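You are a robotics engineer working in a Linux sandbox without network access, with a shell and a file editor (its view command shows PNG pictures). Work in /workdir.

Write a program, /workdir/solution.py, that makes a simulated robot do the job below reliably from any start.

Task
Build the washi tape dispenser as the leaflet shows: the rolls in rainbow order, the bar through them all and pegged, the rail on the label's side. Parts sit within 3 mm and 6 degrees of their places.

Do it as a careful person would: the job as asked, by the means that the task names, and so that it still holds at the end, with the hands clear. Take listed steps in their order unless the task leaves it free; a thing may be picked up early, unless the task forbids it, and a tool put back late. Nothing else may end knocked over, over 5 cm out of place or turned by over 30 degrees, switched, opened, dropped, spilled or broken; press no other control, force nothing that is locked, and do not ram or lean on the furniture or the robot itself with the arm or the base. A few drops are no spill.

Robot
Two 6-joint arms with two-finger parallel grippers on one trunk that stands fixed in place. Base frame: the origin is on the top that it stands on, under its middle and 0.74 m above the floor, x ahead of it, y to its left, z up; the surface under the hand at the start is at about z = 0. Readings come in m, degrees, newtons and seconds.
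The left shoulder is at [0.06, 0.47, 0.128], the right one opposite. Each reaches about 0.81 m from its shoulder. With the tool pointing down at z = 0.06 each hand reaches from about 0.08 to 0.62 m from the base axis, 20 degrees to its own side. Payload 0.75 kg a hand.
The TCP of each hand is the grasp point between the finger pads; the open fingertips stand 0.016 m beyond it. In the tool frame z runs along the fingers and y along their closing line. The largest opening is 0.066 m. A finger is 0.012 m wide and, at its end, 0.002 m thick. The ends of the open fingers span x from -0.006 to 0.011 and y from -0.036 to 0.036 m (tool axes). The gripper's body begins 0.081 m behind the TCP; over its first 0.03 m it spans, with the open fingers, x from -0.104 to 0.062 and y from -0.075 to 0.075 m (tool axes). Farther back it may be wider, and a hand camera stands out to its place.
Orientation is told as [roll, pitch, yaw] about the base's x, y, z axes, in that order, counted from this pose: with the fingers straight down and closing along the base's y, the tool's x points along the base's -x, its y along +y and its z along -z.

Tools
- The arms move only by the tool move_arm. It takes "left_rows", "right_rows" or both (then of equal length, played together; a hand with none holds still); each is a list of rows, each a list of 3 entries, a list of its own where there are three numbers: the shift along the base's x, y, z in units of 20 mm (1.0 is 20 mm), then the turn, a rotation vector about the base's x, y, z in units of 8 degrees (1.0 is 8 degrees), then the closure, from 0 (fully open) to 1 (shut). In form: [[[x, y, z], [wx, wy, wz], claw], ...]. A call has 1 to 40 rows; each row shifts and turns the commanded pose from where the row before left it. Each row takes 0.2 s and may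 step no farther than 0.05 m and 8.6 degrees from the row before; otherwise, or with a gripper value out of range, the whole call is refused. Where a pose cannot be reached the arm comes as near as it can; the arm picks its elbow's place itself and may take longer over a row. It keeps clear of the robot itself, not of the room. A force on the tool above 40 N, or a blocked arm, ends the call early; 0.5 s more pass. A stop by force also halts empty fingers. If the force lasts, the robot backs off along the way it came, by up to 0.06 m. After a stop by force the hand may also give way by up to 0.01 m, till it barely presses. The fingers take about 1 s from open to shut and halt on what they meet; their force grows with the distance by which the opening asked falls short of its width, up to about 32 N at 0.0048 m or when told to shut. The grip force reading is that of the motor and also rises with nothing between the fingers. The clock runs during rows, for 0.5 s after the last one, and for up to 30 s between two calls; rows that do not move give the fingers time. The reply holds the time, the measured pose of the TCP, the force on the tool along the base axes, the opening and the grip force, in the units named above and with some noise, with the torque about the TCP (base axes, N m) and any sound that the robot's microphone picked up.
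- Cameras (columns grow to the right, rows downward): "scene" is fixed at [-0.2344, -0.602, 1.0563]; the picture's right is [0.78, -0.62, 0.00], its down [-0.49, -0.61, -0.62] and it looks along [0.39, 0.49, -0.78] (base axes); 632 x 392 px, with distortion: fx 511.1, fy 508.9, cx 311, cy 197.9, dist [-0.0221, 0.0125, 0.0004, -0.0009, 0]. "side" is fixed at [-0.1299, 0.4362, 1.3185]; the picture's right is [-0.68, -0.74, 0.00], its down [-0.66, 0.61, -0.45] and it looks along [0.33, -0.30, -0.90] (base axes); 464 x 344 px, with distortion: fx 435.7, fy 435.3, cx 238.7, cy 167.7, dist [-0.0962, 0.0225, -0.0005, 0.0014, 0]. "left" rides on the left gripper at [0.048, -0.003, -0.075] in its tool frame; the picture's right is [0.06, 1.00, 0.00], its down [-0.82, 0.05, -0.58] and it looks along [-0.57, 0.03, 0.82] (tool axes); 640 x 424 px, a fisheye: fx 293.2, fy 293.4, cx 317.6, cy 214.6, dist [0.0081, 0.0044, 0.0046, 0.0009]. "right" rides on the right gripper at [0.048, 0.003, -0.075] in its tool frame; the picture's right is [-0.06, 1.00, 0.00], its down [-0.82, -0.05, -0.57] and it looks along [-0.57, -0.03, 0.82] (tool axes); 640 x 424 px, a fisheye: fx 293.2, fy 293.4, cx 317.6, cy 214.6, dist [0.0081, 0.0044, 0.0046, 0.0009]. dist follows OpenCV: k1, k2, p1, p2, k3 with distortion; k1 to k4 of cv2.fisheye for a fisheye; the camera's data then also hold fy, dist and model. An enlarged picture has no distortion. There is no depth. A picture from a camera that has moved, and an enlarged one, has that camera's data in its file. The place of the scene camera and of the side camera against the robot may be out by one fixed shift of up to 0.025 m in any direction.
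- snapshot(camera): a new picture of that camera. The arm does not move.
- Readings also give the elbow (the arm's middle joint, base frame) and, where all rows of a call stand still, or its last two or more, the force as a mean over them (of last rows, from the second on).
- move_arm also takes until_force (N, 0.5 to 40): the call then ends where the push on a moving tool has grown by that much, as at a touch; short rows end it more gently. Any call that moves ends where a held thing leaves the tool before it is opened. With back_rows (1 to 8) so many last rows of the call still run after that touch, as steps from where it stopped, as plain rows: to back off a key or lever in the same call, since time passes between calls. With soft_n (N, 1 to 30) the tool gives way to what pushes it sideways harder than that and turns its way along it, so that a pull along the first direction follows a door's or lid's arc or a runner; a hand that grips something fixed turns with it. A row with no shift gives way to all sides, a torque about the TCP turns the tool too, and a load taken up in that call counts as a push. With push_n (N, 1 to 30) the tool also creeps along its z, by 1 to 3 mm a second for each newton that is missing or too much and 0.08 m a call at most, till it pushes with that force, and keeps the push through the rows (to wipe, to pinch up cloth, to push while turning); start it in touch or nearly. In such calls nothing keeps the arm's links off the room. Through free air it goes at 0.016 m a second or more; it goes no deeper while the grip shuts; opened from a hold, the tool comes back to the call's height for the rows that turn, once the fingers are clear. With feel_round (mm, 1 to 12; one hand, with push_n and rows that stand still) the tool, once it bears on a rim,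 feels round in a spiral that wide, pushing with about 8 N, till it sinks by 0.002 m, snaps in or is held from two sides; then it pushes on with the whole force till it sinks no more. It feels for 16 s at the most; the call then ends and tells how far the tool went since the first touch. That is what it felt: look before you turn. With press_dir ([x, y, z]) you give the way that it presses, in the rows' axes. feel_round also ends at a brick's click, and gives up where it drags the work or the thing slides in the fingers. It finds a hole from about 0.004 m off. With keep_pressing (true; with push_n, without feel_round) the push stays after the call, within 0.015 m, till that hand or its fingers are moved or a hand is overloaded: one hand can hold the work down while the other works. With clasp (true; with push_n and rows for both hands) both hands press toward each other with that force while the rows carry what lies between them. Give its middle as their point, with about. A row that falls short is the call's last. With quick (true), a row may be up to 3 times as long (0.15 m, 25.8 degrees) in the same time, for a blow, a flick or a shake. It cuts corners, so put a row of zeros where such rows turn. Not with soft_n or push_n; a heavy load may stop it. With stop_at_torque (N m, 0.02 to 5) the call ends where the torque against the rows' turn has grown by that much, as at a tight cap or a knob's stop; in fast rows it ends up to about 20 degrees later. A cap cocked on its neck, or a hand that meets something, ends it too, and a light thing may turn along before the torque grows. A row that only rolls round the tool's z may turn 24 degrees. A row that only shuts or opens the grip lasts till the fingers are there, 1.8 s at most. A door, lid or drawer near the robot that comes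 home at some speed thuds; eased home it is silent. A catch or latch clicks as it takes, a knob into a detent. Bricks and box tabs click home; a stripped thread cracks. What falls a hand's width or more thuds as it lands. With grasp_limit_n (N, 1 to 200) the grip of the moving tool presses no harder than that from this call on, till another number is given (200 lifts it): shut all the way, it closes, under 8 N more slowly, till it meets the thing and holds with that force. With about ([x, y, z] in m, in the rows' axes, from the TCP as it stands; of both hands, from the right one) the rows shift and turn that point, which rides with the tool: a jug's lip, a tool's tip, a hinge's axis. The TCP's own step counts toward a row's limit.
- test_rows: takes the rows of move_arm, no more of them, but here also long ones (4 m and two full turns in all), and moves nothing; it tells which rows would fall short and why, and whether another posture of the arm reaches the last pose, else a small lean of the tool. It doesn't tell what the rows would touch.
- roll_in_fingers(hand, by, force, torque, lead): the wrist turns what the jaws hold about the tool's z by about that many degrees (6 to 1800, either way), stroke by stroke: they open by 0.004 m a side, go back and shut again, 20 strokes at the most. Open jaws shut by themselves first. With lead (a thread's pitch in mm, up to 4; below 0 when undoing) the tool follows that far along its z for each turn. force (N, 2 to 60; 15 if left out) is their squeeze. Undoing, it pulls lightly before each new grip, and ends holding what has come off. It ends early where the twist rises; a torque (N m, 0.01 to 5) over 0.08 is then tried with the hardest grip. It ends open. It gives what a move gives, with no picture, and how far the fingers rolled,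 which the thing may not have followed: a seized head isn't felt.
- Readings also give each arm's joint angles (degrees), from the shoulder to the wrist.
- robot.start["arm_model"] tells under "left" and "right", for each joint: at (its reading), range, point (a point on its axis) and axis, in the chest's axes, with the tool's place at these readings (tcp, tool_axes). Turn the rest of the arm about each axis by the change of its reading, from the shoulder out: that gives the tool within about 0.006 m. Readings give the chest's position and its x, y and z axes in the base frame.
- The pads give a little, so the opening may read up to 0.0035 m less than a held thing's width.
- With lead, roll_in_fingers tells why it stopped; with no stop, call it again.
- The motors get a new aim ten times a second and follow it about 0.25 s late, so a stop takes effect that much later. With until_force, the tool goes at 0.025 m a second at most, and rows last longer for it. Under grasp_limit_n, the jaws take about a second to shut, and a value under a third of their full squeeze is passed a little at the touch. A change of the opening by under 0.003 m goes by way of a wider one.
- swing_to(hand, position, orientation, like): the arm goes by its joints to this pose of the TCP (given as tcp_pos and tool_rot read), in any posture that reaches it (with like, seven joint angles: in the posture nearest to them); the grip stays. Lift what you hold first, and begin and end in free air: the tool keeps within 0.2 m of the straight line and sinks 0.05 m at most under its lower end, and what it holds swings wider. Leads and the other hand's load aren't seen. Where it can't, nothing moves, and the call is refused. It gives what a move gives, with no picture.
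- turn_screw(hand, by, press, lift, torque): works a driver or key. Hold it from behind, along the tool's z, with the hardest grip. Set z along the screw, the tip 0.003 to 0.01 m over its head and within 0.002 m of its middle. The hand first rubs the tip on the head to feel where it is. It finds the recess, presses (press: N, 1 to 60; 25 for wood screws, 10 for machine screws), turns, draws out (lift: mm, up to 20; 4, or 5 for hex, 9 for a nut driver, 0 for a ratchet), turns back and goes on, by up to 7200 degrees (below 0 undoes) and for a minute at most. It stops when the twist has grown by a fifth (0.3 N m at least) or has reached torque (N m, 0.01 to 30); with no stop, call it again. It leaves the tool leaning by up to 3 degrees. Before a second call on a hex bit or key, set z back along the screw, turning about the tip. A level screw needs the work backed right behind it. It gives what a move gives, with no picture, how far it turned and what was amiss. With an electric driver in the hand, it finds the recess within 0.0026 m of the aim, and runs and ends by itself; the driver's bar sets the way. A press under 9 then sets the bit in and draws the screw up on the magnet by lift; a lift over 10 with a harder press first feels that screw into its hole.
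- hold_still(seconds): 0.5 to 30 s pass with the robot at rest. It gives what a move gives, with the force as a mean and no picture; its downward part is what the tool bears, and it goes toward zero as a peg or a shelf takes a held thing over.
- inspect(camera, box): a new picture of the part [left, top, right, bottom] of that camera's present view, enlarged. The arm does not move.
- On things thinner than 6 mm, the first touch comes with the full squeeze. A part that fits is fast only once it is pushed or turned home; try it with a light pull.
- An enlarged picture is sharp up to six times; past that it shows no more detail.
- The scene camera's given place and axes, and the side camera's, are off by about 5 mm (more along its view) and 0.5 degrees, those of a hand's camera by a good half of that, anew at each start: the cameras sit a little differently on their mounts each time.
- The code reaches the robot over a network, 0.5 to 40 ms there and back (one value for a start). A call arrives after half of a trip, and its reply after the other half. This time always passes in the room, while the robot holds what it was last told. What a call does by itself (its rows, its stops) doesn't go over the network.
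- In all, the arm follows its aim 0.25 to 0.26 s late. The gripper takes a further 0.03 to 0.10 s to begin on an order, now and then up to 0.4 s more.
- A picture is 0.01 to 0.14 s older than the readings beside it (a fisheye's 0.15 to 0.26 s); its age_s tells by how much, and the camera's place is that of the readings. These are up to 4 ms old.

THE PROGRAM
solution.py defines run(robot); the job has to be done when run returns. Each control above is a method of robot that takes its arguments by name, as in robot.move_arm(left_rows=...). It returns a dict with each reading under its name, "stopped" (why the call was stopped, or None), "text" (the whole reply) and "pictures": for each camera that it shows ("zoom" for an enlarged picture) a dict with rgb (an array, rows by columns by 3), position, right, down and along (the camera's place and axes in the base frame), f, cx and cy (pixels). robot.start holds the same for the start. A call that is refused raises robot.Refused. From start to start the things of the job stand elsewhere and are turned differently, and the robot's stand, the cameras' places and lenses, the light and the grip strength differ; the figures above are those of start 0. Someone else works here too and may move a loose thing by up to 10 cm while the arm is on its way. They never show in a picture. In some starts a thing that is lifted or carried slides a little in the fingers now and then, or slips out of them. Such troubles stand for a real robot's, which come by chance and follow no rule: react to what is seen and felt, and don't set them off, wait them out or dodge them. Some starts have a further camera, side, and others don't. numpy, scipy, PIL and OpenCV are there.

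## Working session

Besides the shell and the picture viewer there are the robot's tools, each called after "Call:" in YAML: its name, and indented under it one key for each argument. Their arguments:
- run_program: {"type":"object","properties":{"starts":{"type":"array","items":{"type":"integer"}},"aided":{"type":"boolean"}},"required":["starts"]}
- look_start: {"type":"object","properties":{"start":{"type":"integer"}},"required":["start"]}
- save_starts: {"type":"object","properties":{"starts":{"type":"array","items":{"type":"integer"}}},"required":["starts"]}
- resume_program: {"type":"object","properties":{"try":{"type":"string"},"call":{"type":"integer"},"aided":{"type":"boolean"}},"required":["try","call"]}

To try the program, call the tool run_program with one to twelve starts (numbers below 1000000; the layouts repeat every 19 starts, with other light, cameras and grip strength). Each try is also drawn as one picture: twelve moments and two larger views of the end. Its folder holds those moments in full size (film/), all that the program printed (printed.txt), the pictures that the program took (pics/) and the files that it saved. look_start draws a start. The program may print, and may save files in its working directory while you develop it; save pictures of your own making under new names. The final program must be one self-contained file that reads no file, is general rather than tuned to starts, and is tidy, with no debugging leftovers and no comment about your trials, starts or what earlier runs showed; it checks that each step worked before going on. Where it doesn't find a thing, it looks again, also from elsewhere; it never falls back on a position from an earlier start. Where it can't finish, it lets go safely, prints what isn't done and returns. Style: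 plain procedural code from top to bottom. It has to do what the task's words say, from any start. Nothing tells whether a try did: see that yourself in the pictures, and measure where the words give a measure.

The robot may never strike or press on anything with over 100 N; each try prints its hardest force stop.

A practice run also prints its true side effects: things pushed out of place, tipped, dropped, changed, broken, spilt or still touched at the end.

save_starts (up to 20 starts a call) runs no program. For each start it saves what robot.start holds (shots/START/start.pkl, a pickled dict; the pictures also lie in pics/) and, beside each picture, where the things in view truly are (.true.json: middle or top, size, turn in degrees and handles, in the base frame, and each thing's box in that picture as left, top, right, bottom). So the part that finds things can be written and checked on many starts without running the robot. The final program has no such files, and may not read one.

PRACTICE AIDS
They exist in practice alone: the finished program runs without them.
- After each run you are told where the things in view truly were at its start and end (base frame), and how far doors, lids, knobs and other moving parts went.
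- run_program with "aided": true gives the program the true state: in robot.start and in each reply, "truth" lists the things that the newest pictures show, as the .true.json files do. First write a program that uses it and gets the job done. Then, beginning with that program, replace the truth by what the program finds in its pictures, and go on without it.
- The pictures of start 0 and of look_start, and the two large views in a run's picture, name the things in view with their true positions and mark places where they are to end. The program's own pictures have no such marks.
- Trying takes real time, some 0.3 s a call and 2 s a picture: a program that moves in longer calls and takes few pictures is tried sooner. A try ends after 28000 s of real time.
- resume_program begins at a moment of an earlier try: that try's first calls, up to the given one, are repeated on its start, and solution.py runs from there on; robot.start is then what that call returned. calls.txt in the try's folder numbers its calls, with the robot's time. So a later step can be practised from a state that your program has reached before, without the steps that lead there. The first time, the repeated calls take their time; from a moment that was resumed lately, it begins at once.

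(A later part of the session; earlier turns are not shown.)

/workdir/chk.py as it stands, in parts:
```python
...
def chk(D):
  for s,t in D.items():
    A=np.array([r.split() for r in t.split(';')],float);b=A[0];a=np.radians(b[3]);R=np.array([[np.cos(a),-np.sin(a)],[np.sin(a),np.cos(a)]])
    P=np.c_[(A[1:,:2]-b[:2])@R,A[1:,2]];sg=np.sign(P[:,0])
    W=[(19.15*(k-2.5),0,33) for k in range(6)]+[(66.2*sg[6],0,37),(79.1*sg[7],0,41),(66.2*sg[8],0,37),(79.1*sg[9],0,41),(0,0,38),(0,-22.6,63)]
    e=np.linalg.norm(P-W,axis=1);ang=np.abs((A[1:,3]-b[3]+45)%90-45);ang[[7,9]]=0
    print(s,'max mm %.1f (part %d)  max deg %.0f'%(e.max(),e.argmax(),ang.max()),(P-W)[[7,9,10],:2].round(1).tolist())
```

```bash
cd /workdir && cat c51.py | cut -c1-260 && cat chk.py && cat ends.py && ls runs | tail -14 && cmp solution.py runs/053_start396/solution.py && echo same
```

```text
from chk import chk
chk({363:"139 13 15 105;150 -33 33 15;147 -14 33 -165;142 4 33 -165;137 23 33 15;132 42 33 -166;127 60 33 -165;155 -51 37 105;158 -63 41 0;122 77 37 105;120 90 41 0;139 13 38 -76;160 20 63 -75",
364:"194 -83 15 -153;237 -60 33 -63;219 -68 33 -63;203 -77 33 -63;187 -88 33 117;170 -97 33 117;152 -104 33 -63;136 -113 37 -153;263 -45 41 0;253 -52 37 -153;125 -120 41 0;194 -82 38 28;184 -62 63 -153",
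365:"326 -216 15 -165;372 -205 33 105;353 -208 33 105;335 -215 33 105;317 -220 33 105;298 -225 33 105;279 -228 33 -75;390 -199 37 -165;249 -239 41 0;263 -234 37 -165;403 -197 41 0;326 -218 38 -165;320 -196 63 -165",
366:"216 25 15 -152;259 47 33 118;241 37 33 118;224 29 33 118;208 19 33 118;190 12 33 -62;173 3 33 -62;157 -6 37 -152;146 -11 41 0;274 56 37 -152;285 62 41 0;215 25 38 -153;206 44 63 28",
372:"419 -256 15 -70;404 -211 33 20;410 -229 33 20;417 -247 33 -160;422 -265 33 -160;430 -283 33 -160;435 -301 33 -160;397 -194 37 -70;393 -182 41 0;442 -318 37 -70;448 -329 41 0;420 -256 38 -70;399 -263 63 110",
373:"226 -84 15 17;180 -97 33 -73;199 -91 33 -73;216 -86 33 -73;236 -81 33 106;254 -75 33 -74;273 -71 33 107;289 -65 37 17;302 -60 41 0;163 -103 37 17;151 -107 41 0;227 -83 38 -163;233 -106 63 17",
374:"198 2 15 157;242 -17 33 67;224 -10 33 67;207 -1 33 -113;188 5 33 67;172 14 33 -113;154 21 33 -113;259 -24 37 157;270 -29 41 0;138 28 37 157;125 34 41 0;197 3 38 157;207 23 63 157",
375:"393 -174 15 85;390 -222 33 175;391 -203 33 175;391 -184 33 -5;393 -164 33 176;395 -145 33 176;396 -126 33 176;399 -108 37 85;386 -254 41 0;387 -239 37 85;398 -96 41 0;393 -175 38 -95;416 -176 63 -95",
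376:"351 -223 15 -110;368 -179 33 160;360 -196 33 160;354 -214 33 159;348 -233 33 160;340 -250 33 160;333 -267 33 -20;374 -162 37 -111;324 -299 41 0;328 -285 37 -110;379 -150 41 0;351 -224 38 70;331 -215 63 70",
378:"187 -88 15 -158;231 -69 33 -67;214 -76 33 -68;197 -85 33 112;179 -91 33 -67;161 -98 33 -67;143 -107 33 112;126 -113 37 -157;115 -118 41 0;248 -63 37 -158;261 -59 41 0;188 -88 38 22;178 -68 63 22",
379:"324 -134 15 -91;325 -85 33 179;325 -104 33 -1;323 -124 33 180;323 -144 33 179;322 -163 33 -1;322 -182 33 179;323 -200 37 -91;325 -55 41 0;325 -67 37 -91;322 -213 41 0;324 -134 38 -91;302 -133 63 -91"})
import numpy as np,sys
def chk(D):
  for s,t in D.items():
    A=np.array([r.split() for r in t.split(';')],float);b=A[0];a=np.radians(b[3]);R=np.array([[np.cos(a),-np.sin(a)],[np.sin(a),np.cos(a)]])
    P=np.c_[(A[1:,:2]-b[:2])@R,A[1:,2]];sg=np.sign(P[:,0])
    W=[(19.15*(k-2.5),0,33) for k in range(6)]+[(66.2*sg[6],0,37),(79.1*sg[7],0,41),(66.2*sg[8],0,37),(79.1*sg[9],0,41),(0,0,38),(0,-22.6,63)]
    e=np.linalg.norm(P-W,axis=1);ang=np.abs((A[1:,3]-b[3]+45)%90-45);ang[[7,9]]=0
    print(s,'max mm %.1f (part %d)  max deg %.0f'%(e.max(),e.argmax(),ang.max()),(P-W)[[7,9,10],:2].round(1).tolist())
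import sys,glob
from PIL import Image,ImageDraw
ds=sorted(glob.glob('runs/%s_*'%sys.argv[1]));S=300;W=Image.new('RGB',(6*S,((len(ds)+2)//3)*S))
for k,d in enumerate(ds):
    f=sorted(glob.glob(d+'/pics/*_zoom.png'),key=lambda f:int(f.split('/')[-1].split('_')[0]))[-2:]
    for j,g in enumerate(f):
        im=Image.open(g).convert('RGB').resize((S,S),Image.LANCZOS);ImageDraw.Draw(im).text((4,4),d[-3:],fill=(255,255,0));W.paste(im,((k%3*2+j)*S,k//3*S))
W.save('v/a.png')
051_start379
052_start361
053_start361
053_start380
053_start381
053_start383
053_start385
053_start386
053_start387
053_start388
053_start389
053_start390
053_start395
053_start396
same
```

```bash
cd /workdir && cat > c53.py <<'E'
from chk import chk
chk({361:"391 -110 15 64;369 -153 33 -26;378 -135 33 154;388 -119 33 154;396 -102 33 154;405 -85 33 153;412 -66 33 -26;363 -170 37 64;358 -184 41 0;420 -51 37 64;425 -39 41 0;392 -111 38 -115;412 -120 63 -115",
 380:"405 -88 15 62;382 -130 33 -28;392 -113 33 -28;399 -96 33 152;408 -79 33 152;417 -62 33 152;427 -45 33 152;374 -146 37 62;369 -157 41 0;436 -29 37 62;441 -17 41 0;405 -87 38 -118;424 -98 63 -118",
 381:"304 -11 15 89;304 -59 33 179;302 -40 33 -1;303 -21 33 -1;305 -2 33 -1;305 18 33 179;304 36 33 -1;305 55 37 89;304 -90 41 0;303 -77 37 89;305 68 41 0;304 -10 38 -91;327 -12 63 -91",
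 383:"194 -84 15 -152;238 -62 33 118;221 -71 33 118;202 -79 33 -62;186 -88 33 -62;169 -98 33 118;153 -107 33 118;137 -115 37 -152;264 -46 41 0;253 -53 37 -152;125 -121 41 0;195 -83 38 -152;185 -64 63 28",
 385:"216 28 15 -151;259 51 33 119;242 42 33 119;225 34 33 119;208 22 33 119;191 15 33 -61;175 5 33 -61;159 -5 37 -151;284 65 41 0;274 60 37 -151;146 -11 41 0;215 27 38 -151;206 47 63 -151",
 386:"434 -51 15 -92;436 -3 33 178;436 -23 33 -2;434 -41 33 -2;433 -61 33 -2;434 -80 33 0;432 -99 33 -2;433 -118 37 -92;433 -131 41 0;437 14 37 -92;439 27 41 0;435 -52 38 88;413 -52 63 88",
 387:"378 -155 15 -82;372 -108 33 -172;375 -127 33 -172;377 -146 33 8;379 -165 33 8;381 -184 33 -172;384 -203 33 -171;369 -89 37 -82;391 -234 41 0;387 -220 37 -82;367 -78 41 0;379 -156 38 -82;356 -157 63 -82",
 388:"154 -108 15 -177;203 -106 33 93;183 -106 33 93;164 -108 33 -87;144 -108 33 93;126 -110 33 -85;106 -111 33 93;88 -110 37 -177;233 -103 41 0;220 -104 37 -177;74 -112 41 0;154 -107 38 3;153 -84 63 -177",
 389:"436 -286 15 -105;448 -239 33 164;443 -258 33 165;438 -277 33 -15;434 -296 33 165;428 -314 33 -15;423 -333 33 -15;420 -350 37 -105;417 -362 41 0;453 -223 37 -105;455 -209 41 0;437 -285 38 -104;414 -280 63 -105",
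 390:"126 -153 15 109;141 -198 33 19;135 -180 33 19;129 -163 33 19;124 -144 33 -161;118 -126 33 -161;111 -108 33 -161;104 -91 37 109;154 -227 41 0;148 -215 37 109;99 -80 41 0;127 -153 38 110;148 -145 63 110",
 395:"355 -222 15 -111;373 -178 33 159;364 -195 33 160;357 -213 33 159;350 -231 33 159;344 -248 33 159;339 -268 33 159;378 -160 37 -111;327 -295 41 0;332 -285 37 -111;381 -147 41 0;355 -222 38 70;333 -214 63 70",
 396:"176 10 15 50;146 -27 33 140;158 -13 33 -40;169 3 33 140;183 17 33 -40;194 33 33 140;207 47 33 140;133 -40 37 50;227 71 41 0;218 61 37 50;125 -51 41 0;176 11 38 -130;193 -4 63 -130"})
E
./py c53.py; ./py ends.py 053; ls runs/053_start361 runs/053_start361/film | head -40; for s in 383 388 380 395 396; do echo == $s; cat runs/053_start$s/printed.txt; done
```

```text
361 max mm 3.4 (part 7)  max deg 1 [[-1.9, -2.8], [-0.4, 0.6], [-0.5, -1.3]]
380 max mm 1.6 (part 9)  max deg 0 [[1.3, -0.6], [0.5, 1.5], [0.9, 0.5]]
381 max mm 1.5 (part 1)  max deg 0 [[0.1, -1.4], [-0.1, 0.4], [1.0, 0.0]]
383 max mm 1.8 (part 0)  max deg 0 [[-0.5, -0.7], [-0.8, 0.3], [-1.4, -0.4]]
385 max mm 1.8 (part 7)  max deg 0 [[1.7, 0.6], [1.0, 0.2], [1.4, 0.4]]
386 max mm 2.5 (part 9)  max deg 2 [[0.9, 1.8], [1.0, 2.3], [1.0, 1.0]]
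387 max mm 2.1 (part 7)  max deg 1 [[0.9, 1.9], [1.3, -0.2], [1.1, 0.9]]
388 max mm 1.5 (part 6)  max deg 2 [[-0.1, -0.9], [1.0, -0.2], [-0.1, -1.0]]
389 max mm 1.6 (part 9)  max deg 1 [[-0.8, 1.3], [-0.2, -1.6], [-1.2, 0.7]]
390 max mm 2.4 (part 7)  max deg 1 [[0.0, -2.4], [-1.3, 1.8], [-0.3, -0.9]]
395 max mm 2.6 (part 9)  max deg 1 [[-0.9, 0.0], [-0.2, -2.6], [0.0, 0.0]]
396 max mm 1.1 (part 1)  max deg 0 [[0.4, 0.1], [-0.4, -0.1], [0.8, 0.6]]
runs/053_start361:
calls.txt
film
film.png
pics
printed.txt
solution.py

runs/053_start361/film:
00_0s.png
01_51s.png
02_119s.png
03_161s.png
04_229s.png
05_294s.png
06_414s.png
07_516s.png
08_716s.png
09_887s.png
10_1154s.png
11_1248s.png
== 383
stopped in row 7 (right hand): the held thing left the tool
the left hand does not see the rail as it was offered
the left hand does not see the rail as it was offered
The dispenser is built.
== 388
the violet roll has shifted too far in the fingers
The dispenser is built.
== 380
the base is not where it was
The dispenser is built.
== 395
the base is not where it was
The dispenser is built.
== 396
the first peg is not where it was
The dispenser is built.
```

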